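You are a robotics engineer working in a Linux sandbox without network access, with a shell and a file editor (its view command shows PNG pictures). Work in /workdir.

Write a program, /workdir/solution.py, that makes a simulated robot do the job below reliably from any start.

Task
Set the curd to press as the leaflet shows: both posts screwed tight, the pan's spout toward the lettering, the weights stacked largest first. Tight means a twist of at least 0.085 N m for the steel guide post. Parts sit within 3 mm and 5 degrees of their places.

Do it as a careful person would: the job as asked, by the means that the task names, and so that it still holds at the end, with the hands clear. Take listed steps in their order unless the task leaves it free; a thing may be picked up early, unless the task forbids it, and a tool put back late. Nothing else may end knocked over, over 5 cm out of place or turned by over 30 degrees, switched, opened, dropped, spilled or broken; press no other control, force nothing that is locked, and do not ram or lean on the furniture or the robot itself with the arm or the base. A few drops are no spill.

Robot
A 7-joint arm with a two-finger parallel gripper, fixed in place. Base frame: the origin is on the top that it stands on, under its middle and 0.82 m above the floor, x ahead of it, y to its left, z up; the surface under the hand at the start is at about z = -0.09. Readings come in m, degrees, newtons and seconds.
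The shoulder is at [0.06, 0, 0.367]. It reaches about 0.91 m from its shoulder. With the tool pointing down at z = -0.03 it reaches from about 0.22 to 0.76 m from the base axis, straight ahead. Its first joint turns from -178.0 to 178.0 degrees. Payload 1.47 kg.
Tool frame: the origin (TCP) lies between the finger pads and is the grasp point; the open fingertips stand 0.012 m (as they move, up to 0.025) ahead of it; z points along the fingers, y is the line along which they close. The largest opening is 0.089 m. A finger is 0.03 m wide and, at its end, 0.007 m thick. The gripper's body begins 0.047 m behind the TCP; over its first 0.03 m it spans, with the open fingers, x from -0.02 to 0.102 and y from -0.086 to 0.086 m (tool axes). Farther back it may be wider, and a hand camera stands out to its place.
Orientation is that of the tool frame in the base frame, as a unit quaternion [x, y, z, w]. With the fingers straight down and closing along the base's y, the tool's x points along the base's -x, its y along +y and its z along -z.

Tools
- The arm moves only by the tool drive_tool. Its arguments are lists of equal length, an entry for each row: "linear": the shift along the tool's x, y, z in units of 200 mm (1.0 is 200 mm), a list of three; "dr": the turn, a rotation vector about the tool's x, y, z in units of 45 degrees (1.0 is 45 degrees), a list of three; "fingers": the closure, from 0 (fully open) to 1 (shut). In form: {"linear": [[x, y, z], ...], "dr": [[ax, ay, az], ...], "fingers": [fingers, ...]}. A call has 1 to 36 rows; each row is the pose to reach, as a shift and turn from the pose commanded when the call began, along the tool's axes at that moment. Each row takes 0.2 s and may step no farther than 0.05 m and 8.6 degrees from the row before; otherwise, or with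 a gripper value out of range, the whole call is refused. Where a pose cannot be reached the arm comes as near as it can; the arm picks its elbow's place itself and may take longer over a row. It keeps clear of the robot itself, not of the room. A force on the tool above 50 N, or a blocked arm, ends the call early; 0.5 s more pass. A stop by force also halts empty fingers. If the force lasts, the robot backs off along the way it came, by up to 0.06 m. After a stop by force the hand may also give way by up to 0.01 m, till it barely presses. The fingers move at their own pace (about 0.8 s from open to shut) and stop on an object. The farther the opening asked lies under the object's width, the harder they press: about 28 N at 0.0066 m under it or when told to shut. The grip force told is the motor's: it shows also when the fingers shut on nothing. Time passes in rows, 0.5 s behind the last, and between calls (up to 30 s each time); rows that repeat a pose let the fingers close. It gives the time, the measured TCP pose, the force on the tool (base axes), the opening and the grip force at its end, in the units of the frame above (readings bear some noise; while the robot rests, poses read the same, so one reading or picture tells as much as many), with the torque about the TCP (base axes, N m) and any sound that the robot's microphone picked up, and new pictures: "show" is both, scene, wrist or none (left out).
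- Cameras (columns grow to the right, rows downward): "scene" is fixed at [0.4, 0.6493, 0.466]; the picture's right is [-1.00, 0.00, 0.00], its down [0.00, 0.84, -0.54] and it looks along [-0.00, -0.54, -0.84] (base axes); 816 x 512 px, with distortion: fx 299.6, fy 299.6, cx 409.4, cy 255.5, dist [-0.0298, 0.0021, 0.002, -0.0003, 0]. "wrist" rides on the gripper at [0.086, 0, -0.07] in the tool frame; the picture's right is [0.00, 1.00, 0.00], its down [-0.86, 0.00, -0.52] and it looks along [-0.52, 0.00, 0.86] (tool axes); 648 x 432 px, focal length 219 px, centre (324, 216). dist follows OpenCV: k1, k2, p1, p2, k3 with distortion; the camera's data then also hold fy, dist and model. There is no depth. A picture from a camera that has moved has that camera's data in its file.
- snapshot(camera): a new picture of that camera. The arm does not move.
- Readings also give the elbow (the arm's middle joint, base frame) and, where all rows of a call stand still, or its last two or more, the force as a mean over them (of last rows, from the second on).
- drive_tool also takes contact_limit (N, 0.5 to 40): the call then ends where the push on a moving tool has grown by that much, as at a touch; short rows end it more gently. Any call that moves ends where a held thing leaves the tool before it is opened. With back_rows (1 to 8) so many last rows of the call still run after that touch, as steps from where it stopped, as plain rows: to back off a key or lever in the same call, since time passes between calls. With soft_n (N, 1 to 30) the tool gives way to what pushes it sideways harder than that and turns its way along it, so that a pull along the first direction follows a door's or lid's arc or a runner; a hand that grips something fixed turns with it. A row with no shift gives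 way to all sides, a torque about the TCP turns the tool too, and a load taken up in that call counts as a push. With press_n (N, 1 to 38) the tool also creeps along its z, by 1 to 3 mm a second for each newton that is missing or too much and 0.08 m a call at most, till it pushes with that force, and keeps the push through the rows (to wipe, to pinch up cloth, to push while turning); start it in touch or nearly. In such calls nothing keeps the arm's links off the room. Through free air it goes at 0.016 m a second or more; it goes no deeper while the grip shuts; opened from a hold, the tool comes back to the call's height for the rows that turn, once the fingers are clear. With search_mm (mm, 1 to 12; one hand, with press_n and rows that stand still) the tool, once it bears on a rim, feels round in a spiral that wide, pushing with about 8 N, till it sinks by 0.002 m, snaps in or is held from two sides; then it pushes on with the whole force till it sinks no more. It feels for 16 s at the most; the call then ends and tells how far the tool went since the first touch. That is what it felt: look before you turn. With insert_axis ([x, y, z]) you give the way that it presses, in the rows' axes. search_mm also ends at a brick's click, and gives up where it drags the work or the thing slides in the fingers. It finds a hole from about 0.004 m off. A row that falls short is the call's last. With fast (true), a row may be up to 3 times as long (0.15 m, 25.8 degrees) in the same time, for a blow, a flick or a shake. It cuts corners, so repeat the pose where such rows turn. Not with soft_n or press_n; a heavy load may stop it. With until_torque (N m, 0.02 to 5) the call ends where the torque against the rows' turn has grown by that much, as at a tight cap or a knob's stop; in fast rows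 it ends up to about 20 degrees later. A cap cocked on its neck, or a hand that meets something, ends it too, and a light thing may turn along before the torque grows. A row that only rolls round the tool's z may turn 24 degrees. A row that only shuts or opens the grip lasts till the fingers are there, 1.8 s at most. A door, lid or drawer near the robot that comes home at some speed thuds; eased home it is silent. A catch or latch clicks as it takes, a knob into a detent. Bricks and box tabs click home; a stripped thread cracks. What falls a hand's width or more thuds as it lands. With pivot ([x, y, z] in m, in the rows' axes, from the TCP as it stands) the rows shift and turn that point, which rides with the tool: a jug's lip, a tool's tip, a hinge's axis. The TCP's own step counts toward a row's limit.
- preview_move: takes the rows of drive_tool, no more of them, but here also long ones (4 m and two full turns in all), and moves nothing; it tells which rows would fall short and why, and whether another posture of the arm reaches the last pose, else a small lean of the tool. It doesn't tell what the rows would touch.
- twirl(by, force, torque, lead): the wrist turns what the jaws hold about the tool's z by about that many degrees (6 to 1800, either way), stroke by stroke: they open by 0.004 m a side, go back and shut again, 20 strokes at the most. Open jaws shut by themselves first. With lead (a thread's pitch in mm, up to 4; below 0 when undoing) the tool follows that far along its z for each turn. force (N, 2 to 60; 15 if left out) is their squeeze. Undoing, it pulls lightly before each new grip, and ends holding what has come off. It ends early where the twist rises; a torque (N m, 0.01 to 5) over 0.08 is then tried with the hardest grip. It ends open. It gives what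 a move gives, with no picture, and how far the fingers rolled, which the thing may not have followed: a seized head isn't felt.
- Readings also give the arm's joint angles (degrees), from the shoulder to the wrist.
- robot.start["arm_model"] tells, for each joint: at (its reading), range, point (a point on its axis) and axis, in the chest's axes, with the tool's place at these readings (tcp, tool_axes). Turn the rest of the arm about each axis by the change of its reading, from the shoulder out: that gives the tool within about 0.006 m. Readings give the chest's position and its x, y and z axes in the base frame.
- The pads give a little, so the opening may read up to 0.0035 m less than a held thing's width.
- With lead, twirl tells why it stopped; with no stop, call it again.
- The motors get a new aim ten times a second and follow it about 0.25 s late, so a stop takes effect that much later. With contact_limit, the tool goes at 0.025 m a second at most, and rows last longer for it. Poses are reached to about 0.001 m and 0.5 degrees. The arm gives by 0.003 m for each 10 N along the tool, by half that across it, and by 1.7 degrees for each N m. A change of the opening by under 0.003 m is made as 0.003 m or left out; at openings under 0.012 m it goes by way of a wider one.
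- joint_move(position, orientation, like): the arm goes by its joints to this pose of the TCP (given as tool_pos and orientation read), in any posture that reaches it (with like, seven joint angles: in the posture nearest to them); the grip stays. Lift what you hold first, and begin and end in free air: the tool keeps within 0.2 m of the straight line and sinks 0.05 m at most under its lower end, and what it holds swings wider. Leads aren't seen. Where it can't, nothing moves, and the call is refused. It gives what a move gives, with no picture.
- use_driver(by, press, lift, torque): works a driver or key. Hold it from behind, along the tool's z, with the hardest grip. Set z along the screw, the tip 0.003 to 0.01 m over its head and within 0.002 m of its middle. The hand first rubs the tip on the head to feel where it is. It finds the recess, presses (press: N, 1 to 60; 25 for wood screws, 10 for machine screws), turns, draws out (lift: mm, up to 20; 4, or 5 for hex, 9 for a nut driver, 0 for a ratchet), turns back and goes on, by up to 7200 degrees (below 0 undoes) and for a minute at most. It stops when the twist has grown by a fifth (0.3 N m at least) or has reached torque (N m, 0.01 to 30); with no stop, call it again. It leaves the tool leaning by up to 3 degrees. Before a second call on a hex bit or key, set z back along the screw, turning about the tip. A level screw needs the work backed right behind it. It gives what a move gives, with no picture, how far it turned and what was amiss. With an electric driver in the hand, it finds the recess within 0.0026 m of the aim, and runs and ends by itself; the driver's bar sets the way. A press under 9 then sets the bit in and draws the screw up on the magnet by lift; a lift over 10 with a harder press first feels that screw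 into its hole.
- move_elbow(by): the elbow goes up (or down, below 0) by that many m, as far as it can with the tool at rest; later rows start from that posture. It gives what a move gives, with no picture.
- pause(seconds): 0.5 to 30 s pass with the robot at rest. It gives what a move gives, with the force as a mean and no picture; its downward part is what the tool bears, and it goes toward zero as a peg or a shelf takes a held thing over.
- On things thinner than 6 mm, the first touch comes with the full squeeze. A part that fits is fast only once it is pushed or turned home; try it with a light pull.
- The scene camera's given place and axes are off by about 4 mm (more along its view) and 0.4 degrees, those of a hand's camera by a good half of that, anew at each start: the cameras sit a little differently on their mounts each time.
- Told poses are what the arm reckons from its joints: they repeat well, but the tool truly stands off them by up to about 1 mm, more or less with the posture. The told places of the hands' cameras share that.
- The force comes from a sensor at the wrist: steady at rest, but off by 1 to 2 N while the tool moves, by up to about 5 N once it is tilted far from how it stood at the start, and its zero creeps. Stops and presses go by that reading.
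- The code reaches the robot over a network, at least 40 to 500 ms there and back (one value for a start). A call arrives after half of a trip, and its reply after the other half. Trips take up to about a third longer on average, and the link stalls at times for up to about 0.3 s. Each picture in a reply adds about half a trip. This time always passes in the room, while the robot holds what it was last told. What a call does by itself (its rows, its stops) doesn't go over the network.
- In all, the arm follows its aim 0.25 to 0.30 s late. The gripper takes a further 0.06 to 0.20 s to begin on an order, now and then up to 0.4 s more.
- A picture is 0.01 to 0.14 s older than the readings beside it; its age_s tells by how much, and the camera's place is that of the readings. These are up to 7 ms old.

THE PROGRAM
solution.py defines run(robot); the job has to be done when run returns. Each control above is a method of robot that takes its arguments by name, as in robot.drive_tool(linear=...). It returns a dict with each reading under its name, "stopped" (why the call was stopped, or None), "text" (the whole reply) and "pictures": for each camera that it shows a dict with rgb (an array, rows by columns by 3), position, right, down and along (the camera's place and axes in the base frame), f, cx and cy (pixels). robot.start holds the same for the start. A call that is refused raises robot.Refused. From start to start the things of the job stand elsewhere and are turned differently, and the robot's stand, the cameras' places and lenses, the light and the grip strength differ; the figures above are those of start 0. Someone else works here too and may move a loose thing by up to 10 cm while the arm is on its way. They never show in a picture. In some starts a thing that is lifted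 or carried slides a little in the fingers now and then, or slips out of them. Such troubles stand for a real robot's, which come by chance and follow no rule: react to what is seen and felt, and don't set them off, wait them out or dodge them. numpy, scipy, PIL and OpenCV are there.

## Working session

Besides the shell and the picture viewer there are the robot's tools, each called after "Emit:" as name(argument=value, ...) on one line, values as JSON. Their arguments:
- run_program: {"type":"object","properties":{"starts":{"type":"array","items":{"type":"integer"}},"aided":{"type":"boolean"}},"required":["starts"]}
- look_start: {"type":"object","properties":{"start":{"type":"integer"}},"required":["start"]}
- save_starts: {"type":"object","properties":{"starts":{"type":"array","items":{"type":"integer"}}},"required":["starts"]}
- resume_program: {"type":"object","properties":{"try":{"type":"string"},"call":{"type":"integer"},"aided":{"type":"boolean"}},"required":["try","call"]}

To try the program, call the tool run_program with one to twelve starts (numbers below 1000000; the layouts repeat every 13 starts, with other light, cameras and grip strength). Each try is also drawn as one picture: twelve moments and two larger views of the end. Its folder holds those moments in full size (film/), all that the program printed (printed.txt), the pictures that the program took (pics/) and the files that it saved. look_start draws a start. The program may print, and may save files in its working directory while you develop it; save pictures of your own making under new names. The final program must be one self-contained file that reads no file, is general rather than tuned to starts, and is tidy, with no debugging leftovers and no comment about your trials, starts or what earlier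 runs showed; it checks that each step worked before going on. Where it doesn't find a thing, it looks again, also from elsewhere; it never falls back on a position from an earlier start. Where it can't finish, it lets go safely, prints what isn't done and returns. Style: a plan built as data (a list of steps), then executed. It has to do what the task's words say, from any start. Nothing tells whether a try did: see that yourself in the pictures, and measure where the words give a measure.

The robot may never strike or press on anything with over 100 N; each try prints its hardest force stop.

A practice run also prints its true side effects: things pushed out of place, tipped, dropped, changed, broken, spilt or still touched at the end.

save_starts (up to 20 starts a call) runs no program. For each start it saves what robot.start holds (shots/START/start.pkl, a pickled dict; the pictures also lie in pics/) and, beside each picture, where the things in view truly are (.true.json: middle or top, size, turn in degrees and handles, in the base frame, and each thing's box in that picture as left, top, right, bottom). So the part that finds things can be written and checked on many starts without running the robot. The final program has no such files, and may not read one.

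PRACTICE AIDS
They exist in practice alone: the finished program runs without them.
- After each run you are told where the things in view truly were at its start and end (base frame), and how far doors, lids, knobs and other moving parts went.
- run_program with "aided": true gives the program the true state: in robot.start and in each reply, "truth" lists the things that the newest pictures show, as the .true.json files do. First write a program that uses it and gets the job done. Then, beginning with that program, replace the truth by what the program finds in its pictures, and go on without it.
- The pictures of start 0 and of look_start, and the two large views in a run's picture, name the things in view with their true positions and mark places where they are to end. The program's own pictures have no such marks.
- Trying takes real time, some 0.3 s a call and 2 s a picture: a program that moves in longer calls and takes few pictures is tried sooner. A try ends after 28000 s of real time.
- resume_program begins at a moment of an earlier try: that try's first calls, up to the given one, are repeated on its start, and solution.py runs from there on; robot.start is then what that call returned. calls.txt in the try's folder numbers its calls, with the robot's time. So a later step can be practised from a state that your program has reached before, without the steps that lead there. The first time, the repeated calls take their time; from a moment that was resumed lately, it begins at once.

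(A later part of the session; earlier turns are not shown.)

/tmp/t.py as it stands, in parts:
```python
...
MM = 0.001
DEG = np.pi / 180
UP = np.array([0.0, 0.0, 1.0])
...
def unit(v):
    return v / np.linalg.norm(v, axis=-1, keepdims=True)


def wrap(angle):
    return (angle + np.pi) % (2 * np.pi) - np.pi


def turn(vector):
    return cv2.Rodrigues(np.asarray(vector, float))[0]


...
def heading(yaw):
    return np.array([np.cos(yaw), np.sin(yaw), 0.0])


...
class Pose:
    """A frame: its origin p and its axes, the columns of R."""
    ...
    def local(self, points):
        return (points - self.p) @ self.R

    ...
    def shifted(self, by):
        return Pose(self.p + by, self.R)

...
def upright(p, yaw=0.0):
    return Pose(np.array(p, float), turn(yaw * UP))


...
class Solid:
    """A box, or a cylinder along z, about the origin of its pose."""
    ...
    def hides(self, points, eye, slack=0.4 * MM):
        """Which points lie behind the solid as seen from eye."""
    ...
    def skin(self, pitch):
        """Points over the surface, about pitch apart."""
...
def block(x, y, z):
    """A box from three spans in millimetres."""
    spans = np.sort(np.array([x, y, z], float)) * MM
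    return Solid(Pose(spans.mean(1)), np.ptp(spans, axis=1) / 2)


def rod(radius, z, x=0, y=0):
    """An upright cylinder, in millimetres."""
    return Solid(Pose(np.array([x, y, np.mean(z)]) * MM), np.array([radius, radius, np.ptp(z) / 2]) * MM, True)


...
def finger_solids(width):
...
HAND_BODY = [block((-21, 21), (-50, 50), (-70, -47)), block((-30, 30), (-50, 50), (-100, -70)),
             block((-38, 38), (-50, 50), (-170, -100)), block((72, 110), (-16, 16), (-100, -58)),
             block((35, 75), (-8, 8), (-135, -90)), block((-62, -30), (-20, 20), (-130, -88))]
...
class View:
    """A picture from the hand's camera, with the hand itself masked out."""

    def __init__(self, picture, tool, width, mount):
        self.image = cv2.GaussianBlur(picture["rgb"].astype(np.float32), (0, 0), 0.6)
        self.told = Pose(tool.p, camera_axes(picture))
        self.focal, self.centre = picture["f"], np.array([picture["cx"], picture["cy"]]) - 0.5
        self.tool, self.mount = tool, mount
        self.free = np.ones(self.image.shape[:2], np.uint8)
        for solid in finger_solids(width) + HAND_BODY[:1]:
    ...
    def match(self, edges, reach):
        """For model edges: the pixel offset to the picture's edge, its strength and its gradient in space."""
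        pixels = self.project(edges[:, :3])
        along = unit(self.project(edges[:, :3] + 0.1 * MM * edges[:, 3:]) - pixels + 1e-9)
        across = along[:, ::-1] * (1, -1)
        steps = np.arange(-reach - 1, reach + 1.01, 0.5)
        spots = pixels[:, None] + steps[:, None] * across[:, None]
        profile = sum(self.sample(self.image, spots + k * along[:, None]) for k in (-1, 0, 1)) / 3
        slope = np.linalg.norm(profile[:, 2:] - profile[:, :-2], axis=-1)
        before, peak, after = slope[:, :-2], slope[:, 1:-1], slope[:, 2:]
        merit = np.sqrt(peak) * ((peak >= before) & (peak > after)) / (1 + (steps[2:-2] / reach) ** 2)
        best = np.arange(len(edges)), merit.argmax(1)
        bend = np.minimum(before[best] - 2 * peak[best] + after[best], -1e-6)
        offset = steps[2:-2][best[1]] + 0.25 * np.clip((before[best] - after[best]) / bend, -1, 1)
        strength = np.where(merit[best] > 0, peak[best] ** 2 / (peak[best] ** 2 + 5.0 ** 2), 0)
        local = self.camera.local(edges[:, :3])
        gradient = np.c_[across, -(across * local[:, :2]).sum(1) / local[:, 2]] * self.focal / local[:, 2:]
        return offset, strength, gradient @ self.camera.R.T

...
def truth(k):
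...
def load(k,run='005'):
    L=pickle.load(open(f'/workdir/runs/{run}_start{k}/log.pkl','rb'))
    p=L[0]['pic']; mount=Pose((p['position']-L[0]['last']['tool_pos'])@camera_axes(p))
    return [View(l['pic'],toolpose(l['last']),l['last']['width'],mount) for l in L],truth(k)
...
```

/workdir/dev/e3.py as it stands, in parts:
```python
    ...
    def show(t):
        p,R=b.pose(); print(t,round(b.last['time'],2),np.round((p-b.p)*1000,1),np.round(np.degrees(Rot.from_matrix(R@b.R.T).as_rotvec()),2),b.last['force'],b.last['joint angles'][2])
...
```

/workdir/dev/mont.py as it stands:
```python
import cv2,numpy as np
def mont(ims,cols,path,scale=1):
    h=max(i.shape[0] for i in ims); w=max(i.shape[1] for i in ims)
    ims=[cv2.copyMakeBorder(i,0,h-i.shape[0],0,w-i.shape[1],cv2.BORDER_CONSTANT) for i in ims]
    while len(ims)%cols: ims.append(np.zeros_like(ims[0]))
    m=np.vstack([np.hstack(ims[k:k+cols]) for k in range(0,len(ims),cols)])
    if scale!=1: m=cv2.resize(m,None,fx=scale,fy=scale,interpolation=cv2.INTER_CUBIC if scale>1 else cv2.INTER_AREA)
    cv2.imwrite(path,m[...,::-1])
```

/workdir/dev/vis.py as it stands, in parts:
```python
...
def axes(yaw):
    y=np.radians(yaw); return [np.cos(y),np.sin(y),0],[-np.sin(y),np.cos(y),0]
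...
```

Emit:
resume_program(try="009_start0", call=42, aided=true)

```text
start 0: the program ran to its end; ended at 499 s after 76 calls; force stops 0; side effects: none; picture: runs/010_start0/film.png
truly, at the start (base frame, m): cheese press base middle [0.492, 0.345, -0.07], turned 141.0 degrees; blue whey pan middle [0.73, 0.282, -0.079], turned 132.0 degrees; wrapped curd middle [0.333, 0.538, -0.07], turned -81.0 degrees; perforated cheese hoop middle [0.701, 0.425, -0.055], turned 120.0 degrees; wooden follower middle [0.555, 0.5, -0.062], turned -96.0 degrees; pressing bar middle [0.625, 0.116, -0.04], turned 136.0 degrees; large iron weight middle [0.296, 0.433, -0.076], turned -76.0 degrees; medium iron weight middle [0.338, 0.683, -0.079], turned 136.0 degrees; small iron weight middle [0.707, 0.136, -0.079], turned -29.0 degrees; steel guide post middle [0.188, 0.462, -0.002], turned 119.0 degrees; steel guide post middle [0.159, 0.514, -0.002], turned 119.0 degrees; leaflet middle [0.338, 0.162, 0.043], turned 133.0 degrees
truly, at the end (base frame, m): cheese press base middle [0.491, 0.345, -0.07], turned 141.0 degrees; blue whey pan middle [0.788, 0.244, -0.079], turned 131.0 degrees; perforated cheese hoop middle [0.492, 0.346, -0.034], turned 102.0 degrees; wooden follower middle [0.491, 0.345, -0.001], turned -89.0 degrees; pressing bar middle [0.625, 0.116, -0.04], turned 136.0 degrees; large iron weight middle [0.296, 0.433, -0.076], turned -76.0 degrees; medium iron weight middle [0.338, 0.683, -0.079], turned 136.0 degrees; small iron weight middle [0.707, 0.136, -0.079], turned -29.0 degrees; steel guide post middle [0.557, 0.292, 0.017], turned 36.0 degrees; steel guide post middle [0.425, 0.398, 0.017], turned 134.0 degrees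; leaflet middle [0.338, 0.162, 0.043], turned 133.0 degrees; curd stand middle [0.416, 0.536, -0.087], turned 135.0 degrees; drilled post rest middle [0.174, 0.488, -0.072], turned 119.0 degrees
9] F [-0.1, 0.2, 0.8] T [-0.04, -0.03, -0.04] w 0.0504 g 0.6 stop None
wrapped curd shut 0.047 t 398.9 p [333.  538.4 -53.3] F [0.0, 1.6, 2.2] T [-0.03, -0.02, -0.03] w 0.0469 g 2.5 stop None
lifted t 401.4 p [332.6 537.6 -34.6] F [-0.1, 0.1, -0.4] T [-0.01, -0.02, -0.03] w 0.0464 g 2.0 stop None
wrapped curd touch t 415.2 p [491.1 345.7 -31.4] F [0.0, -0.1, -0.4] T [0.01, 0.03, -0.02] w 0.0464 g 2.2 stop None
  foot z 22.60014403428015 expected 30.5
   {'name': 'wrapped curd', 'centre': [0.491, 0.345, -0.049], 'size': [0.051, 0.051, 0.04], 'yaw': -48.0, 'tilt': 0, 'foot_top_z': [-0.069, -0.029]}
perforated cheese hoop down t 432.2 p [700.1 425.2 -32.7] F [0.3, 0.1, 0.2] T [-0.01, 0.07, -0.02] w 0.0803 g 0.2 stop None
perforated cheese hoop shut 0.064 t 433.8 p [700.2 425.2 -32.6] F [0.2, 0.0, 0.1] T [0.0, 0.05, -0.03] w 0.0645 g 0.1 stop None
perforated cheese hoop shut 0.06 t 435.2 p [701.  425.1 -32.7] F [0.5, 0.2, 0.1] T [-0.01, 0.07, -0.02] w 0.0607 g 0.9 stop None
perforated cheese hoop shut 0.056 t 436.9 p [700.1 425.1 -32.5] F [0.4, -0.2, 0.5] T [0.02, 0.08, -0.01] w 0.0607 g 15.3 stop None
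perforated cheese hoop shut 0.0 t 438.3 p [700.1 425.1 -32.5] F [0.3, -0.1, 0.5] T [0.03, 0.08, -0.01] w 0.0607 g 26.9 stop None
lifted t 441.0 p [700.9 424.6 -12.6] F [0.1, 0.1, -0.3] T [0.0, 0.02, -0.04] w 0.0607 g 27.3 stop None
perforated cheese hoop touch t 459.9 p [492.2 345.4 -11.3] F [0.3, -0.1, 0.8] T [0.04, 0.07, -0.02] w 0.0607 g 27.2 stop stopped in row 31: the force on the tool changed by as much as was asked; the commanded pose now lies on the row's line, as far along as the tool got
  foot z 20.700117638372774 expected 24.499999999999993
   {'name': 'perforated cheese hoop', 'centre': [0.492, 0.346, -0.034], 'size': [0.061, 0.061, 0.07], 'yaw': 102.0, 'tilt': 0, 'foot_top_z': [-0.069, 0.001]}
wooden follower down t 476.1 p [555.2 499.7 -38. ] F [0.0, 0.0, 0.4] T [0.0, 0.02, -0.03] w 0.0396 g 0.0 stop None
wooden follower shut 0.0 t 477.8 p [555.2 499.6 -38.1] F [-0.2, 0.1, 0.5] T [-0.02, -0.01, -0.03] w 0.026 g 27.8 stop None
lifted t 480.4 p [555.3 500.3 -18.3] F [-0.1, 0.2, -0.1] T [-0.01, 0.0, -0.03] w 0.026 g 27.9 stop None
wooden follower touch t 495.3 p [491.4 345.3  24.2] F [-0.1, 0.1, 0.1] T [0.01, -0.02, -0.02] w 0.026 g 27.9 stop None
  foot z 62.20025557774255 expected 70.49999999999999
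   {'name': 'wooden follower', 'centre': [0.491, 0.345, -0.001], 'size': [0.053, 0.053, 0.056], 'yaw': -89.0, 'tilt': 0, 'foot_top_z': [-0.029, 0.027]}
```

```bash
cd /workdir; cut -c1-200 runs/010_start0/printed.txt
```

```text
['stopped', 'text', 'time', 'tool_pos', 'orientation', 'force', 'ft_torque', 'width', 'grasp_force', 'joint angles', 'elbow', "joints allow a turn about the tool's z of", 'chest position', 'chest axes
blue whey pan down t 353.8 p [686.2 242.2 -56.8] F [0.1, 0.5, 0.5] T [-0.07, 0.01, -0.01] w 0.0264 g 0.0 stop None
blue whey pan shut 0 t 355.4 p [686.  242.2 -57. ] F [-0.1, 0.3, 0.4] T [-0.03, -0.01, -0.01] w 0.0 g 20.8 stop None
lifted t 358.1 p [685.4 242.1 -37.2] F [-0.1, 0.5, 0.4] T [-0.07, 0.0, -0.01] w 0.0 g 20.7 stop None
blue whey pan touch t 373.5 p [462.7 309.  -41. ] F [0.0, 0.7, 0.9] T [-0.07, -0.03, -0.02] w 0.0 g 20.6 stop stopped in row 10: the force on the tool changed by as much as was asked; the commanded po
  foot z 15.999999999999986 expected 20.500000000000004
   {'name': 'blue whey pan', 'centre': [0.788, 0.244, -0.079], 'size': [0.096, 0.122, 0.022], 'yaw': 131.0, 'tilt': 0, 'foot_top_z': [-0.09, -0.068]}
wrapped curd down t 393.6 p [333.3 538.4 -54. ] F [-0.2, 0.3, 0.7] T [-0.04, -0.02, -0.02] w 0.0704 g 0.0 stop None
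wrapped curd shut 0.054 t 395.2 p [333.3 538.4 -54. ] F [-0.1, 0.3, 0.7] T [-0.04, -0.01, -0.03] w 0.0543 g 0.0 stop None
wrapped curd shut 0.0505 t 396.4 p [333.3 538.4 -53.9] F [-0.1, 0.2, 0.8] T [-0.04, -0.03, -0.04] w 0.0504 g 0.6 stop None
wrapped curd shut 0.047 t 398.9 p [333.  538.4 -53.3] F [0.0, 1.6, 2.2] T [-0.03, -0.02, -0.03] w 0.0469 g 2.5 stop None
lifted t 401.4 p [332.6 537.6 -34.6] F [-0.1, 0.1, -0.4] T [-0.01, -0.02, -0.03] w 0.0464 g 2.0 stop None
wrapped curd touch t 415.2 p [491.1 345.7 -31.4] F [0.0, -0.1, -0.4] T [0.01, 0.03, -0.02] w 0.0464 g 2.2 stop None
  foot z 22.60014403428015 expected 30.5
   {'name': 'wrapped curd', 'centre': [0.491, 0.345, -0.049], 'size': [0.051, 0.051, 0.04], 'yaw': -48.0, 'tilt': 0, 'foot_top_z': [-0.069, -0.029]}
perforated cheese hoop down t 432.2 p [700.1 425.2 -32.7] F [0.3, 0.1, 0.2] T [-0.01, 0.07, -0.02] w 0.0803 g 0.2 stop None
perforated cheese hoop shut 0.064 t 433.8 p [700.2 425.2 -32.6] F [0.2, 0.0, 0.1] T [0.0, 0.05, -0.03] w 0.0645 g 0.1 stop None
perforated cheese hoop shut 0.06 t 435.2 p [701.  425.1 -32.7] F [0.5, 0.2, 0.1] T [-0.01, 0.07, -0.02] w 0.0607 g 0.9 stop None
perforated cheese hoop shut 0.056 t 436.9 p [700.1 425.1 -32.5] F [0.4, -0.2, 0.5] T [0.02, 0.08, -0.01] w 0.0607 g 15.3 stop None
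perforated cheese hoop shut 0.0 t 438.3 p [700.1 425.1 -32.5] F [0.3, -0.1, 0.5] T [0.03, 0.08, -0.01] w 0.0607 g 26.9 stop None
lifted t 441.0 p [700.9 424.6 -12.6] F [0.1, 0.1, -0.3] T [0.0, 0.02, -0.04] w 0.0607 g 27.3 stop None
perforated cheese hoop touch t 459.9 p [492.2 345.4 -11.3] F [0.3, -0.1, 0.8] T [0.04, 0.07, -0.02] w 0.0607 g 27.2 stop stopped in row 31: the force on the tool changed by as much as was asked; the c
  foot z 20.700117638372774 expected 24.499999999999993
   {'name': 'perforated cheese hoop', 'centre': [0.492, 0.346, -0.034], 'size': [0.061, 0.061, 0.07], 'yaw': 102.0, 'tilt': 0, 'foot_top_z': [-0.069, 0.001]}
wooden follower down t 476.1 p [555.2 499.7 -38. ] F [0.0, 0.0, 0.4] T [0.0, 0.02, -0.03] w 0.0396 g 0.0 stop None
wooden follower shut 0.0 t 477.8 p [555.2 499.6 -38.1] F [-0.2, 0.1, 0.5] T [-0.02, -0.01, -0.03] w 0.026 g 27.8 stop None
lifted t 480.4 p [555.3 500.3 -18.3] F [-0.1, 0.2, -0.1] T [-0.01, 0.0, -0.03] w 0.026 g 27.9 stop None
wooden follower touch t 495.3 p [491.4 345.3  24.2] F [-0.1, 0.1, 0.1] T [0.01, -0.02, -0.02] w 0.026 g 27.9 stop None
  foot z 62.20025557774255 expected 70.49999999999999
   {'name': 'wooden follower', 'centre': [0.491, 0.345, -0.001], 'size': [0.053, 0.053, 0.056], 'yaw': -89.0, 'tilt': 0, 'foot_top_z': [-0.029, 0.027]}
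```

```bash
cd /workdir
cat > /tmp/a.py <<'E'
ims=[]
V,T=load(3); ims+=[V[i].image.astype(np.uint8) for i in (0,1,3,5,6,7)]
V,T=load(6); ims+=[V[i].image.astype(np.uint8) for i in (1,3,6)]
mont(ims,3,'pics/a.png',0.8)
for k in range(13):
    S=pickle.load(open(f'shots/{k}/start.pkl','rb')); p=S['pictures']['scene']['position']; T=truth(k)
    L=T['leaflet']; print(k,'scenecam r %.2f az %.0f h %.2f'%(np.hypot(p[0]-.06,p[1]),np.degrees(np.arctan2(p[1],p[0]-.06)),p[2]-L.p[2]),'robot in leaflet frame',L.local(np.array([.06,0,0]))[:2],'base',L.local(T['base'].p)[:2],'start tcp',L.local(np.array(S['tool_pos'])))
print([k for k in S])
E
cat src/[1-4]0_*.py dev/data.py /tmp/a.py > /tmp/t.py && python3 /tmp/t.py
```

```text
0 scenecam r 0.73 az 62 h 0.56 robot in leaflet frame [0.07 0.31] base [ 0.03 -0.24] start tcp [-0.16 -0.1   0.33]
1 scenecam r 0.73 az 62 h 0.72 robot in leaflet frame [0.21 0.23] base [-0.01 -0.21] start tcp [ 0.15 -0.11  0.34]
2 scenecam r 0.65 az 91 h 0.72 robot in leaflet frame [0.16 0.24] base [-0.   -0.26] start tcp [-0.27  0.03  0.35]
3 scenecam r 0.60 az 56 h 0.56 robot in leaflet frame [0.21 0.25] base [-0.02 -0.23] start tcp [-0.06  0.03  0.31]
4 scenecam r 0.73 az 62 h 0.72 robot in leaflet frame [0.16 0.3 ] base [ 0.12 -0.19] start tcp [ 0.33 -0.07  0.35]
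5 scenecam r 0.50 az 91 h 0.72 robot in leaflet frame [0.14 0.27] base [ 0.03 -0.19] start tcp [-0.23 -0.03  0.33]
6 scenecam r 0.50 az 91 h 0.71 robot in leaflet frame [-0.31 -0.49] base [ 0.02 -0.19] start tcp [ 0.07 -0.33  0.29]
7 scenecam r 0.67 az 76 h 0.72 robot in leaflet frame [0.05 0.32] base [-0.01 -0.19] start tcp [ 0.39 -0.03  0.29]
8 scenecam r 0.67 az 76 h 0.56 robot in leaflet frame [0.02 0.22] base [-0.06 -0.28] start tcp [-0.3  -0.14  0.29]
9 scenecam r 0.73 az 62 h 0.56 robot in leaflet frame [0.02 0.32] base [-0.05 -0.21] start tcp [ 0.2  -0.03  0.29]Traceback (most recent call last):
  File "/tmp/t.py", line 399, in <module>
    L=T['leaflet']; print(k,'scenecam r %.2f az %.0f h %.2f'%(np.hypot(p[0]-.06,p[1]),np.degrees(np.arctan2(p[1],p[0]-.06)),p[2]-L.p[2]),'robot in leaflet frame',L.local(np.array([.06,0,0]))[:2],'base',L.local(T['base'].p)[:2],'start tcp',L.local(np.array(S['tool_pos'])))
      ~^^^^^^^^^^^
KeyError: 'leaflet'
```

View /workdir/pics/a.png

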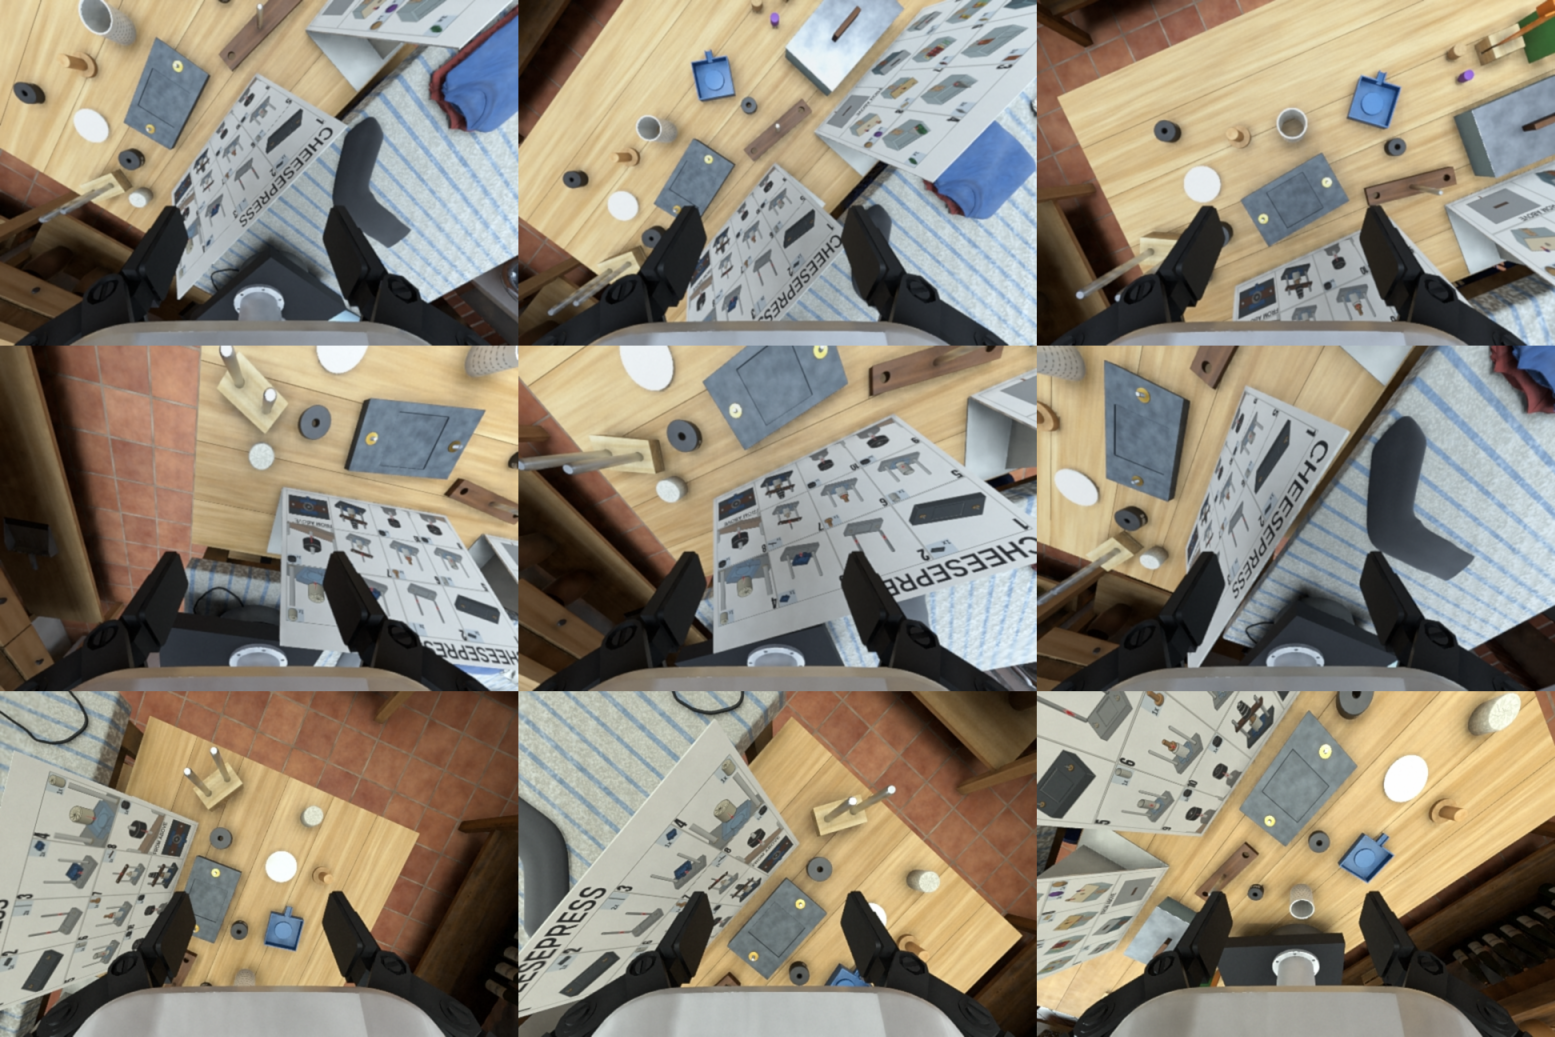

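```bash
cd /workdir && cat > src/20_shapes.py <<'E'


# ---------------------------------------------------------------- what the things look like

# Colours as log ratios (red to green, blue to green, green), less those of the table top.
WOOD = (0.0, 0.0, 0.0)
SLATE = (-0.24, 0.36, -0.32)
BLUE = (-0.45, 0.58, -0.12)
CREAM = (-0.14, 0.25, 0.15)
WALNUT = (0.09, 0.11, -0.5)
IRON = (-0.18, 0.31, -0.53)
STEEL = (-0.17, 0.33, 0.0)
PINE = (-0.05, 0.05, 0.06)
PAPER = (-0.16, 0.28, 0.0)


@dataclass
class Shape:
    """Solids that block sight and motion, edges (point, direction) and spots (point, colour)."""
    solids: list
    edges: np.ndarray
    spots: np.ndarray
    symmetry: float = 0.0

    def at(self, pose):
        return Shape([s.at(pose) for s in self.solids],
                     np.c_[pose.place(self.edges[:, :3]), self.edges[:, 3:] @ pose.R.T],
                     np.c_[pose.place(self.spots[:, :3]), self.spots[:, 3:]], self.symmetry)

    def __add__(self, other):
        return Shape(self.solids + other.solids, np.vstack([self.edges, other.edges]),
                     np.vstack([self.spots, other.spots]), self.symmetry)

    @property
    def radius(self):
        return np.hypot(*self.edges[:, :2].T).max()

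    def contour(self, eye):
        """The edges, and the outlines of the round solids as seen from eye."""
        rows = [self.edges]
        for s in self.solids:
            x, y, _ = s.pose.local(eye)
            if s.round and s.half[2] > 2 * MM and np.hypot(x, y) > 1.3 * s.half[0]:
                for side in (-1, 1):
                    rim = s.half[0] * heading(np.arctan2(y, x) + side * np.arccos(s.half[0] / np.hypot(x, y)))
                    rows.append(line(*s.pose.place([rim - s.half[2] * UP, rim + s.half[2] * UP])))
        return np.vstack(rows)


def line(a, b, pitch=3 * MM):
    count = max(1, round(np.linalg.norm(b - a) / pitch))
    share = (np.arange(count)[:, None] + 0.5) / count
    return np.c_[a + share * (b - a), np.tile(unit(b - a), (count, 1))]


def path(corners, z):
    """Edges along level corners, in millimetres."""
    corners = np.c_[corners, np.full(len(corners), z)] * MM
    return np.vstack([line(a, b) for a, b in zip(corners, corners[1:])])


def frame(x, y, z):
    return path([(x, y), (-x, y), (-x, -y), (x, -y), (x, y)], z)


def ring(radius, z, x=0, y=0):
    angles = np.linspace(0, 2 * np.pi, max(16, round(2 * radius)), endpoint=False)
    return np.array([np.r_[(radius * heading(a) + (x, y, z)) * MM, heading(a + np.pi / 2)] for a in angles])


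def patch(colour, xs, ys, z):
    return np.array([(x * MM, y * MM, z * MM, *colour) for x in xs for y in ys])


def band(colour, radius, z):
    return np.array([(*(radius * heading(a) + z * UP) * MM, *colour) for a in np.arange(0, 360, 30) * DEG])


def shape(solids, edges, spots, symmetry=0):
    """Symmetry is the turn, in degrees, after which a thing looks the same; 0 for a round one."""
    return Shape(solids, np.vstack(edges), np.vstack(spots), symmetry * DEG)


def weight_shape(radius, height):
    return shape([rod(radius, (0, height))], [ring(radius - 0.3, height), ring(7.5, height), ring(radius - 0.3, 0)],
                 [band(IRON, radius - 6, height)])


def pan_shape():
    def rim(a):
        return path([(8, -a), (a, -a), (a, a), (-a, a), (-a, -a), (-8, -a)], 22)
    walls = [block((-48, 48), (side * 45.3, side * 48), (0, 22)) for side in (-1, 1)]
    walls += [block((side * 45.3, side * 48), (-48, 48), (0, 22)) for side in (-1, 1)]
    return shape(walls + [block((-48, 48), (-48, 48), (0, 4)), block((-8, 8), (-74, -48), (4, 12.5)), rod(25, (4, 10))],
                 [rim(47.8), rim(45.2), frame(47.2, 47.2, 0), frame(45.2, 45.2, 4), ring(24.8, 10),
                  path([(7.7, -48), (7.7, -73), (-7.7, -73), (-7.7, -48)], 12.5)],
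                 [band(BLUE, 18, 10), patch(BLUE, (-2, 2), (-68, -63, -58), 12.6)], 360)


def leaflet_shape():
    face = Solid(Pose(np.array([0, -23, 132.5]) * MM, turn([-29 * DEG, 0, 0])), np.array([210, 1.5, 152]) * MM)
    corners = face.pose.place(np.array([(1, 0, 1), (-1, 0, 1), (-1, 0, -1), (1, 0, -1), (1, 0, 1)]) * face.half)
    props = [block((-200, 200), (y, 96), (0, 1.6 * (y + 96))) for y in (-60, -20, 20)]
    across = np.linspace(-198, 198, 9)
    spots = [patch(PAPER, across, [z * 0.554 - 99], z) for z in (12, 90, 170, 255)]
    return shape([face] + props, [line(a, b, 6 * MM) for a, b in zip(corners, corners[1:])],
                 spots + [patch(WOOD, across, (-112, -122), 0)], 360)


STUDS = (-85, 85)
RACK_HOLES = (-30, 30)
BASE = shape([block((-110, 110), (-65, 65), (0, 24.4))] + [rod(3.9, (27, 38), x) for x in STUDS],
             [frame(109.8, 64.9, 24.4), frame(109.8, 64.9, 0), frame(49, 49, 24.4)]
             + [ring(11, 27, x) for x in STUDS] + [ring(3, 39, x) for x in STUDS],
             [patch(SLATE, (-100, -62, 62, 100), (-54, -27, 27, 54), 24.4)], 180)
POST = shape([rod(8, (0, 157))], [ring(5.6, 160), ring(8, 0)], [band(STEEL, 2.5, 160)])
RACK = shape([block((-55, 55), (-32, 32), (0, 36))], [frame(55, 32, 35.7), frame(55, 32, 0)],
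             [patch(PINE, (-45, -15, 15, 45), (-22, 22), 36)], 180)
PAN = pan_shape()
CURD = shape([rod(25.5, (1, 39))], [ring(24, 40), ring(24, 0)], [band(CREAM, 16, 40)])
HOOP = shape([rod(30.5, (0, 70))], [ring(30.5, 70), ring(28, 70), ring(30.5, 0)], [band(CREAM, 29.2, 70)])
FOLLOWER = shape([rod(26.2, (0, 11.6)), rod(13, (11.6, 56))],
                 [ring(26.2, 11.6), ring(26.2, 0), ring(12.5, 56), ring(13, 11.6)], [band(WOOD, 8, 56)])
BAR = shape([block((-106, 106), (-22, 22), (0, 15.2)), rod(6, (15.2, 98))],
            [frame(106, 22, 15.2), frame(106, 22, 0), ring(3.6, 100)] + [ring(8.8, 15.2, x) for x in STUDS],
            [patch(WALNUT, (-101, -65, -35, 35, 65, 101), (-14, 14), 15.2)], 180)
LARGE, MEDIUM, SMALL = weight_shape(29, 28), weight_shape(25, 23), weight_shape(21, 22)
COASTER = shape([rod(44, (0, 6))], [ring(44, 6)], [band(CREAM, 32, 6)])
LEAFLET = leaflet_shape()
E
cat > src/40_vision.py <<'E'


# ---------------------------------------------------------------- seeing

def camera_axes(picture):
    return Rotation.from_matrix(np.array([picture["right"], picture["down"], picture["along"]]).T).as_matrix()


def tint(rgb):
    logs = np.log(rgb + 4)
    return np.stack([logs[..., 0] - logs[..., 1], logs[..., 2] - logs[..., 1], logs[..., 1]], -1)


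def likeness(tints, colour):
    """From 1 for the same colour to 0 for quite another."""
    return 1 / (1 + ((tints - np.float32(colour)) ** 2) @ np.float32([0.11 ** -2, 0.14 ** -2, 0.55 ** -2]))


class Grid:
    """The cells of a level square; columns run along x, rows along y."""

    def __init__(self, centre, half, cell):
        self.cell, self.size = cell, 2 * int(half / cell) + 1
        self.corner = centre[:2] - cell * (self.size // 2)

    def place(self, row, column, z):
        return np.r_[self.corner + self.cell * np.array([column, row]), z]

    def pixels(self, points):
        return (points[..., :2] - self.corner) / self.cell


def sample(image, pixels, how=cv2.INTER_LINEAR):
    if not len(pixels):
        return np.zeros(pixels.shape[:-1] + image.shape[2:], image.dtype)
    grid = pixels.reshape(len(pixels), -1, 2).astype(np.float32)
    return cv2.remap(image, grid, None, how).reshape(pixels.shape[:-1] + image.shape[2:])


class View:
    """A picture from the hand's camera, with the hand itself masked out."""

    def __init__(self, picture, tool, width, mount):
        self.image = cv2.GaussianBlur(picture["rgb"].astype(np.float32), (0, 0), 0.6)
        self.told = Pose(tool.p, camera_axes(picture))
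        self.focal, self.centre = picture["f"], np.array([picture["cx"], picture["cy"]]) - 0.5
        self.tool, self.mount = tool, mount
        self.free = np.ones(self.image.shape[:2], np.uint8)
        for solid in finger_solids(width) + HAND_BODY[:1]:
            grown = Solid(solid.pose, solid.half + 1.5 * MM).at(tool)
            cv2.fillConvexPoly(self.free, cv2.convexHull(self.project(grown.skin(1)).astype(np.int32)), 0)
        self.free[:3] = self.free[-3:] = self.free[:, :3] = self.free[:, -3:] = 0

    @property
    def camera(self):
        return self.told @ self.mount

    def project(self, points):
        local = self.camera.local(points)
        return self.focal * local[..., :2] / np.maximum(local[..., 2:], 0.005) + self.centre

    def shows(self, points, solids=()):
        seen = sample(self.free, self.project(points), cv2.INTER_NEAREST) > 0
        for solid in solids:
            seen &= ~solid.hides(points, self.camera.p)
        return seen

    def flatten(self, image, grid, z):
        """The image laid on the grid at height z, and how well each cell is seen."""
        camera = self.camera
        plane = np.c_[np.eye(3, 2) * grid.cell, grid.place(0, 0, z) - camera.p]
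        warp = np.array([[self.focal, 0, self.centre[0]], [0, self.focal, self.centre[1]], [0, 0, 1]]) @ camera.R.T @ plane
        flat, free = (cv2.warpPerspective(layer, warp, (grid.size, grid.size), flags=how | cv2.WARP_INVERSE_MAP)
                      for layer, how in ((image, cv2.INTER_LINEAR), (self.free, cv2.INTER_NEAREST)))
        x, y = np.float32(plane[:2, 2:] + grid.cell * np.arange(grid.size))
        ahead = np.float32(camera.R[:, 2])
        free = cv2.erode(free, None) * (ahead[0] * x + ahead[1] * y[:, None] + ahead[2] * np.float32(plane[2, 2]) > 0)
        return flat, free * np.float32(0.1) / (x ** 2 + y[:, None] ** 2 + np.float32(plane[2, 2] ** 2))

    def edges_of(self, form, others=()):
        """The edges of a placed shape that this picture should show."""
        edges = form.contour(self.camera.p)
        return edges[self.shows(edges[:, :3], form.solids + list(others))]

    def crossings(self, edges):
        pixels = self.project(edges[:, :3])
        along = unit(self.project(edges[:, :3] + 0.1 * MM * edges[:, 3:]) - pixels + 1e-9)
        return pixels, along, along[:, ::-1] * (1, -1)

    def match(self, edges, reach):
        """For model edges: the pixel offset to the picture's edge, its strength and its gradient in space."""
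        pixels, along, across = self.crossings(edges)
        steps = np.arange(-reach - 1, reach + 1.01, 0.5)
        spots = pixels[:, None] + steps[:, None] * across[:, None]
        profile = sum(sample(self.image, spots + k * along[:, None]) for k in (-1, 0, 1)) / 3
        slope = np.linalg.norm(profile[:, 2:] - profile[:, :-2], axis=-1)
        before, peak, after = slope[:, :-2], slope[:, 1:-1], slope[:, 2:]
        merit = np.sqrt(peak) * ((peak >= before) & (peak > after)) / (1 + (steps[2:-2] / reach) ** 2)
        best = np.arange(len(edges)), merit.argmax(1)
        bend = np.minimum(before[best] - 2 * peak[best] + after[best], -1e-6)
        offset = steps[2:-2][best[1]] + 0.25 * np.clip((before[best] - after[best]) / bend, -1, 1)
        strength = np.where(merit[best] > 0, peak[best] ** 2 / (peak[best] ** 2 + 5.0 ** 2), 0)
        local = self.camera.local(edges[:, :3])
        gradient = np.c_[across, -(across * local[:, :2]).sum(1) / local[:, 2]] * self.focal / local[:, 2:]
        return offset, strength, gradient @ self.camera.R.T

    def support(self, edges):
        """For model edges: near 1 where the picture has such an edge, near 0 on average elsewhere."""
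        pixels, along, across = self.crossings(edges)
        over, beside = (((sample(self.image, pixels + 0.7 * way) - sample(self.image, pixels - 0.7 * way)) ** 2).sum(-1)
                        for way in (across, along))
        return (over - beside) / (over + beside + 8.0 ** 2)


def fit(views, form, pose, spread, reaches, others=(), mount=None):
    """Move a shape onto the pictures' edges.

    Spread tells how far it may be off, along and about its own axes. A mount that is given is corrected too.
    """
    stiffness = np.r_[np.asarray(spread), [4 * MM] * 3, [0.4 * DEG] * 3] ** -2.0
    size, moved = 12 if mount else 6, np.zeros(12)
    for reach in reaches:
        normal, pull = np.diag(stiffness), -stiffness * moved
        placed = form.at(pose)
        for view in views:
            edges, camera = view.edges_of(placed, others), view.camera
            if len(edges):
                offset, strength, gradient = view.match(edges, reach)
                weight = strength / (1 + (offset / (0.25 * reach + 0.15)) ** 2) ** 2
                J = np.hstack([gradient @ pose.R, np.cross(edges[:, :3] - pose.p, gradient) @ pose.R,
                               -gradient @ camera.R, -np.cross(edges[:, :3] - camera.p, gradient) @ camera.R])
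                normal += J.T @ (J * weight[:, None])
                pull += J.T @ (weight * offset)
        step = np.linalg.solve(normal[:size, :size], pull[:size])
        moved[:size] += step
        pose = pose @ Pose(step[:3], turn(step[3:6]))
        if mount:
            mount.p, mount.R = mount.place(step[6:9]), mount.R @ turn(step[9:])
    return pose


def agreement(views, form, table, others=()):
    """How well a placed shape explains the pictures: by its edges, and by its colour."""
    support, colour, weights = [[0.0] * 10], [[0.0]], [[1.0] * 10]
    for view in views:
        edges = view.edges_of(form, others)
        support.append(view.support(edges))
        weights.append(0.1 / ((edges[:, :3] - view.camera.p) ** 2).sum(1))
        spots = form.spots[view.shows(form.spots[:, :3], form.solids + list(others))]
        colour.append(likeness(tint(sample(view.image, view.project(spots[:, :3]))) - table, spots[:, 3:]))
    return np.average(np.concatenate(support), weights=np.concatenate(weights)), np.concatenate(colour).mean()


class Scan:
    """Edge directions and colours of level slices through the scene, averaged over some views."""

    def __init__(self, views, grid, level, table):
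        self.views, self.grid, self.level, self.table = views, grid, level, table
        self.images = [cv2.GaussianBlur(v.image, (0, 0), 0.4 * grid.cell * v.focal / (v.camera.p[2] - level))
                       for v in views]
        self.slices = {}

    def slice(self, height, colour=None):
        """The likeness to a colour or, without one, the doubled edge angle as two layers."""
        key = round(height / (2 * MM)), colour
        if key not in self.slices:
            total, weight = 0, np.float32(0.15)
            for view, image in zip(self.views, self.images):
                flat, seen = view.flatten(image, self.grid, self.level + height)
                if colour:
                    layers = likeness(tint(flat) - self.table, colour)[None]
                else:
                    gx, gy = (cv2.Sobel(flat, -1, *way, scale=0.25) for way in ((1, 0), (0, 1)))
                    layers = np.stack([gy * gy - gx * gx, -2 * gx * gy]) @ np.ones(3, np.float32)
                    layers /= np.hypot(*layers) + 12 ** 2
                total, weight = total + layers * seen, weight + seen
            self.slices[key] = total / weight
        return self.slices[key]

    def candidates(self, form, count):
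        """The likeliest poses of a shape that stands on the table."""
        grid, size = self.grid, self.grid.size
        edges = form.edges[np.abs(form.edges[:, 5]) < 0.1]
        edges = edges[::1 + len(edges) // 100]
        pad = int(max(form.radius, np.abs(form.spots[:, :2]).max() * 1.5) / grid.cell) + 2
        padded = {}

        def layers(row, colour=None):
            whole = self.slice(row[2], colour)
            if id(whole) not in padded:
                padded[id(whole)] = np.pad(whole, ((0, 0), (pad, pad), (pad, pad)))
            i, j = pad + np.round(row[1::-1] / grid.cell).astype(int)
            return padded[id(whole)][:, i:i + size, j:j + size]

        best, best_yaw = np.zeros((2, size, size), np.float32)
        for yaw in np.linspace(0, form.symmetry, 1 + int(form.symmetry * form.radius / (2 * grid.cell)), endpoint=False):
            turned = Shape([], edges, form.spots).at(upright(np.zeros(3), yaw))
            lines = np.zeros_like(best)
            for row in turned.edges:
                double = 2 * np.arctan2(row[4], row[3])
                for layer, share in zip(layers(row), (np.cos(double), np.sin(double))):
                    cv2.scaleAdd(layer, share / len(edges), lines, lines)
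            score = lines * sum(layers(row, tuple(row[3:]))[0] for row in turned.spots)
            best_yaw[score > best] = yaw
            best = np.maximum(best, score)
        peaks = np.argwhere((best == ndimage.maximum_filter(best, 9)) & (best > 0))
        peaks = peaks[np.argsort(-best[tuple(peaks.T)])[:count]]
        return [upright(grid.place(i, j, self.level), best_yaw[i, j]) for i, j in peaks]


def find_table(views, centre, top):
    """The height below top at which the views' wood grain agrees best, and the wood's colour."""
    grid = Grid(centre, 0.55, 4 * MM)
    grains, woods = [], []
    for view in views:
        tints = tint(view.image)
        wood = (likeness(tints, (0.165, -0.33, 5.2)) > 0.35) & (view.free > 0)
        grain = cv2.GaussianBlur(tints[..., 2], (0, 0), 1.2) - cv2.GaussianBlur(tints[..., 2], (0, 0), 4)
        grains.append(np.tanh(grain / 0.01) * ndimage.binary_erosion(wood, iterations=3))
        woods.append(tints[wood])

    def accord(z):
        flats = np.array([np.prod([flat, seen > 0], axis=0) for flat, seen in
                          (view.flatten(grain, grid, z) for view, grain in zip(views, grains))])
        return (flats.sum(0) ** 2).sum() / ((flats ** 2).sum() + 1)

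    rough = max(np.arange(top - 0.45, top, 6 * MM), key=accord)
    return max(rough + np.arange(-6, 7) * MM, key=accord), np.median(np.vstack(woods), axis=0)
E
cat > dev/t_det.py <<'E'
STAND_ON=np.array([0.01,0.01,0.002,1e-4,1e-4,0.1])
def rackfull(): return RACK+POST.at(Pose(np.array([-30,0,8])*MM))+POST.at(Pose(np.array([30,0,8])*MM))
ITEMS=dict(base=(BASE,3),leaflet=(LEAFLET,6),pan=(PAN,3),bar=(BAR,3),rack=(rackfull(),3),hoop=(HOOP,2),curd=(CURD,2),follower=(FOLLOWER,2),large=(LARGE,2),medium=(MEDIUM,2),small=(SMALL,2),coaster=(COASTER,3))
for k in map(int,sys.argv[1:]):
    V,T=load(k); t0=time.time(); V=V[2:]
    c=np.mean([v.camera.p for v in V],0)
    lv,tab=find_table(V,c,V[0].tool.p[2]-0.15); print(k,'level err %.1f'%((lv-T['base'].p[2])/MM),tab,'%.1fs'%(time.time()-t0))
    t0=time.time(); scans={}; s=''
    for n,(f,cell) in ITEMS.items():
        if cell not in scans: scans[cell]=Scan(V,Grid(T['base'].p,0.5 if cell<6 else 0.7,cell*MM),lv,tab)
        t1=time.time(); res=[]
        for P in scans[cell].candidates(f,5):
            P=fit(V,f,P,STAND_ON,(8,6,4,3,2) if cell==6 else (4,3,2,2)); e,cl=agreement(V,f.at(P),tab)
            res.append((e*cl,e,cl,np.linalg.norm((P.p-T[n].p)[:2])/MM if n in T else -1,np.degrees(wrap(P.yaw-T[n].yaw)) if n in T else 0))
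        good=[(i,r) for i,r in enumerate(res) if r[3]<15 and r[3]>=0]; bad=[r for r in res if r[3]>=15 or r[3]<0]
        g=max(good,key=lambda x:x[1]) if good else (-1,(0,0,0,0,0)); b=max(bad) if bad else (0,0,0,0,0)
        s+='  %-8s #%d e%.2f c%.2f d%4.1f y%4.0f | e%.2f c%.2f %s'%(n,g[0],*g[1][1:],*b[1:3],'!!' if b[0]>0.7*g[1][0] else '  ')+('\n' if list(ITEMS).index(n)%3==2 else '')
    print(s,'%.1fs'%(time.time()-t0),flush=True)
E
cat src/[1-4]0_*.py dev/data.py dev/t_det.py > /tmp/t.py && python3 /tmp/t.py 0 3 6
```

```text
0 level err -3.0 [ 0.19 -0.35  5.21] 0.9s
  base     #0 e0.74 c0.95 d 1.5 y   0 | e0.33 c0.54     leaflet  #0 e0.36 c0.88 d 9.2 y   1 | e0.75 c0.82 !!  pan      #0 e0.82 c0.66 d 1.9 y   0 | e0.11 c0.26   
  bar      #0 e0.75 c0.81 d 2.0 y  -0 | e0.18 c0.59     rack     #0 e0.83 c0.84 d 2.4 y  -0 | e0.17 c0.61     hoop     #0 e0.84 c0.80 d 1.2 y-120 | e0.22 c0.68   
  curd     #0 e0.82 c0.84 d 1.9 y  81 | e0.28 c0.61     follower #0 e0.59 c0.87 d 1.7 y  96 | e0.40 c0.57     large    #0 e0.88 c0.90 d 2.1 y  76 | e0.43 c0.43   
  medium   #0 e0.83 c0.84 d 1.9 y-136 | e0.48 c0.92     small    #0 e0.84 c0.81 d 1.7 y  29 | e0.59 c0.87 !!  coaster  #-1 e0.00 c0.00 d 0.0 y   0 | e0.91 c0.52 !!
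 4.9s
3 level err 8.5 [ 0.11 -0.25  5.25] 0.9s
  base     #0 e0.69 c0.93 d 3.1 y   0 | e0.36 c0.53     leaflet  #0 e0.25 c0.82 d 6.9 y  -2 | e0.33 c0.73 !!  pan      #0 e0.77 c0.35 d 4.6 y   0 | e0.33 c0.13   
  bar      #0 e0.74 c0.80 d 3.6 y 180 | e0.27 c0.52     rack     #0 e0.65 c0.75 d 3.2 y   3 | e0.26 c0.52     hoop     #0 e0.71 c0.71 d 2.9 y  22 | e0.27 c0.75   
  curd     #0 e0.76 c0.96 d 3.5 y -89 | e0.20 c0.77     follower #1 e0.50 c0.90 d 1.4 y -88 | e0.37 c0.70     large    #0 e0.84 c0.85 d 3.6 y  65 | e0.42 c0.46   
  medium   #0 e0.84 c0.86 d 4.1 y -38 | e0.45 c0.89     small    #0 e0.73 c0.78 d 4.0 y 106 | e0.48 c0.91 !!  coaster  #-1 e0.00 c0.00 d 0.0 y   0 | e0.84 c0.93 !!
 4.6s
6 level err -3.9 [ 0.15 -0.35  5.18] 0.9s
  base     #0 e0.77 c0.95 d 2.3 y   0 | e0.31 c0.70     leaflet  #0 e0.77 c0.82 d 4.9 y   0 | e0.84 c0.80 !!  pan      #0 e0.78 c0.54 d 1.2 y  -0 | e0.17 c0.28   
  bar      #0 e0.76 c0.72 d 1.7 y-180 | e0.26 c0.58     rack     #0 e0.79 c0.82 d 1.6 y-179 | e0.23 c0.65     hoop     #0 e0.77 c0.84 d 2.2 y-145 | e0.20 c0.66   
  curd     #0 e0.78 c0.83 d 1.1 y -96 | e0.27 c0.73     follower #0 e0.61 c0.86 d 1.4 y  77 | e0.31 c0.92     large    #0 e0.87 c0.86 d 1.2 y  54 | e0.36 c0.50   
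  medium   #0 e0.80 c0.85 d 2.1 y -34 | e0.44 c0.90     small    #0 e0.81 c0.87 d 2.4 y  91 | e0.49 c0.86     coaster  #0 e0.91 c0.57 d 1.2 y  45 | e0.22 c0.76   
 4.7s
```

```bash
cd /workdir && cat > /tmp/a.py <<'E'
def rackfull(): return RACK+POST.at(Pose(np.array([-30,0,8])*MM))+POST.at(Pose(np.array([30,0,8])*MM))
F=dict(base=BASE,leaflet=LEAFLET,pan=PAN,bar=BAR,rack=RACK,post=POST,hoop=HOOP,curd=CURD,follower=FOLLOWER,large=LARGE,medium=MEDIUM,small=SMALL,coaster=COASTER)
C={n:[] for n in F}; ims=[]
for k in range(12):
    V,T=load(k); V=V[2:]
    lv,tab=find_table(V,np.mean([v.camera.p for v in V],0),V[0].tool.p[2]-0.15)
    P=fit(V,BASE,T['base'],[.01,.01,.01,1e-4,1e-4,.1],(5,4,3,3,2,2),mount=V[0].mount)
    print(k,'level err %.1f'%((lv-T['base'].p[2])/MM),tab,'base err',(P.p-T['base'].p)/MM,agreement(V,BASE.at(P),tab))
    for n,f in F.items():
        if n not in T: continue
        Q=fit(V,f,T[n].shifted(P.p-T['base'].p),[.003,.003,.001,1e-4,1e-4,.03],(3,2,2)); g=f.at(Q); t=[]
        for v in V:
            s=g.spots[g.spots[:,3]==g.spots[0,3]]; s=s[v.shows(s[:,:3],g.solids)]; t.append(tint(sample(v.image,v.project(s[:,:3])))-tab)
        C[n].append(np.median(np.vstack(t),0))
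    if k in (3,6):
        for v in (V[1],V[4]):
            im=v.image.astype(np.uint8).copy()
            for u in v.project(v.edges_of(LEAFLET.at(T['leaflet']))[:,:3]): cv2.circle(im,tuple(np.round(u).astype(int)),1,(255,0,0),-1)
            ims.append(im)
for n in C: print(n,np.mean(C[n],0),np.min(C[n],0),np.max(C[n],0))
mont(ims,2,'pics/a.png')
E
cat src/[1-4]0_*.py dev/data.py /tmp/a.py > /tmp/t.py && python3 /tmp/t.py
```

```text
0 level err -3.0 [ 0.19 -0.35  5.21] base err [ 1.11 -0.68  0.89] (np.float64(0.8138589750620016), np.float64(0.9516191595717322))
1 level err -3.2 [ 0.17 -0.34  5.13] base err [-0.36 -1.35 -0.77] (np.float64(0.8302973716499767), np.float64(0.9345957173241509))
2 level err -4.0 [ 0.2  -0.37  5.26] base err [ 0.33 -0.44  0.69] (np.float64(0.8219791728156156), np.float64(0.6851183567961602))
3 level err 8.5 [ 0.11 -0.25  5.25] base err [-0.76  1.59 -0.69] (np.float64(0.7496783639935369), np.float64(0.9403877948459826))
4 level err 5.9 [ 0.15 -0.34  5.19] base err [-0.39  0.09  1.46] (np.float64(0.7928471044590188), np.float64(0.8710815517438782))
5 level err -5.5 [ 0.19 -0.38  5.09] base err [-0.98 -0.3  -0.06] (np.float64(0.8116330232438423), np.float64(0.9461515096650608))
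6 level err -3.9 [ 0.15 -0.35  5.18] base err [-0.96 -0.45 -0.44] (np.float64(0.8098472425551583), np.float64(0.9478668851511819))
7 level err 1.2 [ 0.14 -0.4   5.25] base err [ 1.36 -2.13  2.78] (np.float64(0.7902468047510272), np.float64(0.9414472266649588))
8 level err -7.4 [ 0.18 -0.36  5.32] base err [-0.32 -2.42  1.73] (np.float64(0.8317688523010455), np.float64(0.9173661986986796))
9 level err 1.5 [ 0.16 -0.36  5.2 ] base err [-1.52  0.99  0.2 ] (np.float64(0.7960192682967877), np.float64(0.946422767149259))
10 level err -1.5 [ 0.13 -0.32  5.35] base err [-0.23  0.72  2.89] (np.float64(0.8204509815791489), np.float64(0.8769613253442865))
11 level err -3.2 [ 0.16 -0.35  5.18] base err [-0.1  -0.46  0.63] (np.float64(0.8364384479059528), np.float64(0.9269941623012224))
base [-0.23  0.36 -0.39] [-0.25  0.33 -0.41] [-0.17  0.38 -0.34]
leaflet [-0.14  0.27 -0.04] [-0.15  0.25 -0.12] [-0.1   0.29  0.04]
pan [-0.49  0.61 -0.23] [-0.65  0.57 -0.3 ] [-0.43  0.65 -0.16]
bar [ 0.1   0.08 -0.53] [ 0.08  0.06 -0.56] [ 0.13  0.1  -0.48]
rack [-0.06  0.05  0.08] [-0.06  0.03  0.01] [-0.03  0.07  0.13]
post [-0.17  0.34  0.18] [-0.19  0.3   0.03] [-0.13  0.37  0.27]
hoop [-0.14  0.28  0.21] [-0.17  0.22  0.12] [-0.11  0.32  0.3 ]
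curd [-0.16  0.27  0.24] [-0.18  0.24  0.15] [-0.13  0.31  0.32]
follower [ 0.01 -0.01  0.09] [-0.05 -0.02  0.05] [0.02 0.01 0.12]
large [-0.16  0.31 -0.61] [-0.18  0.28 -0.76] [-0.11  0.33 -0.51]
medium [-0.16  0.31 -0.63] [-0.18  0.28 -0.8 ] [-0.1   0.33 -0.54]
small [-0.16  0.31 -0.61] [-0.18  0.28 -0.73] [-0.1   0.33 -0.46]
coaster [-0.16  0.34  0.33] [-0.17  0.32  0.19] [-0.13  0.36  0.39]
```

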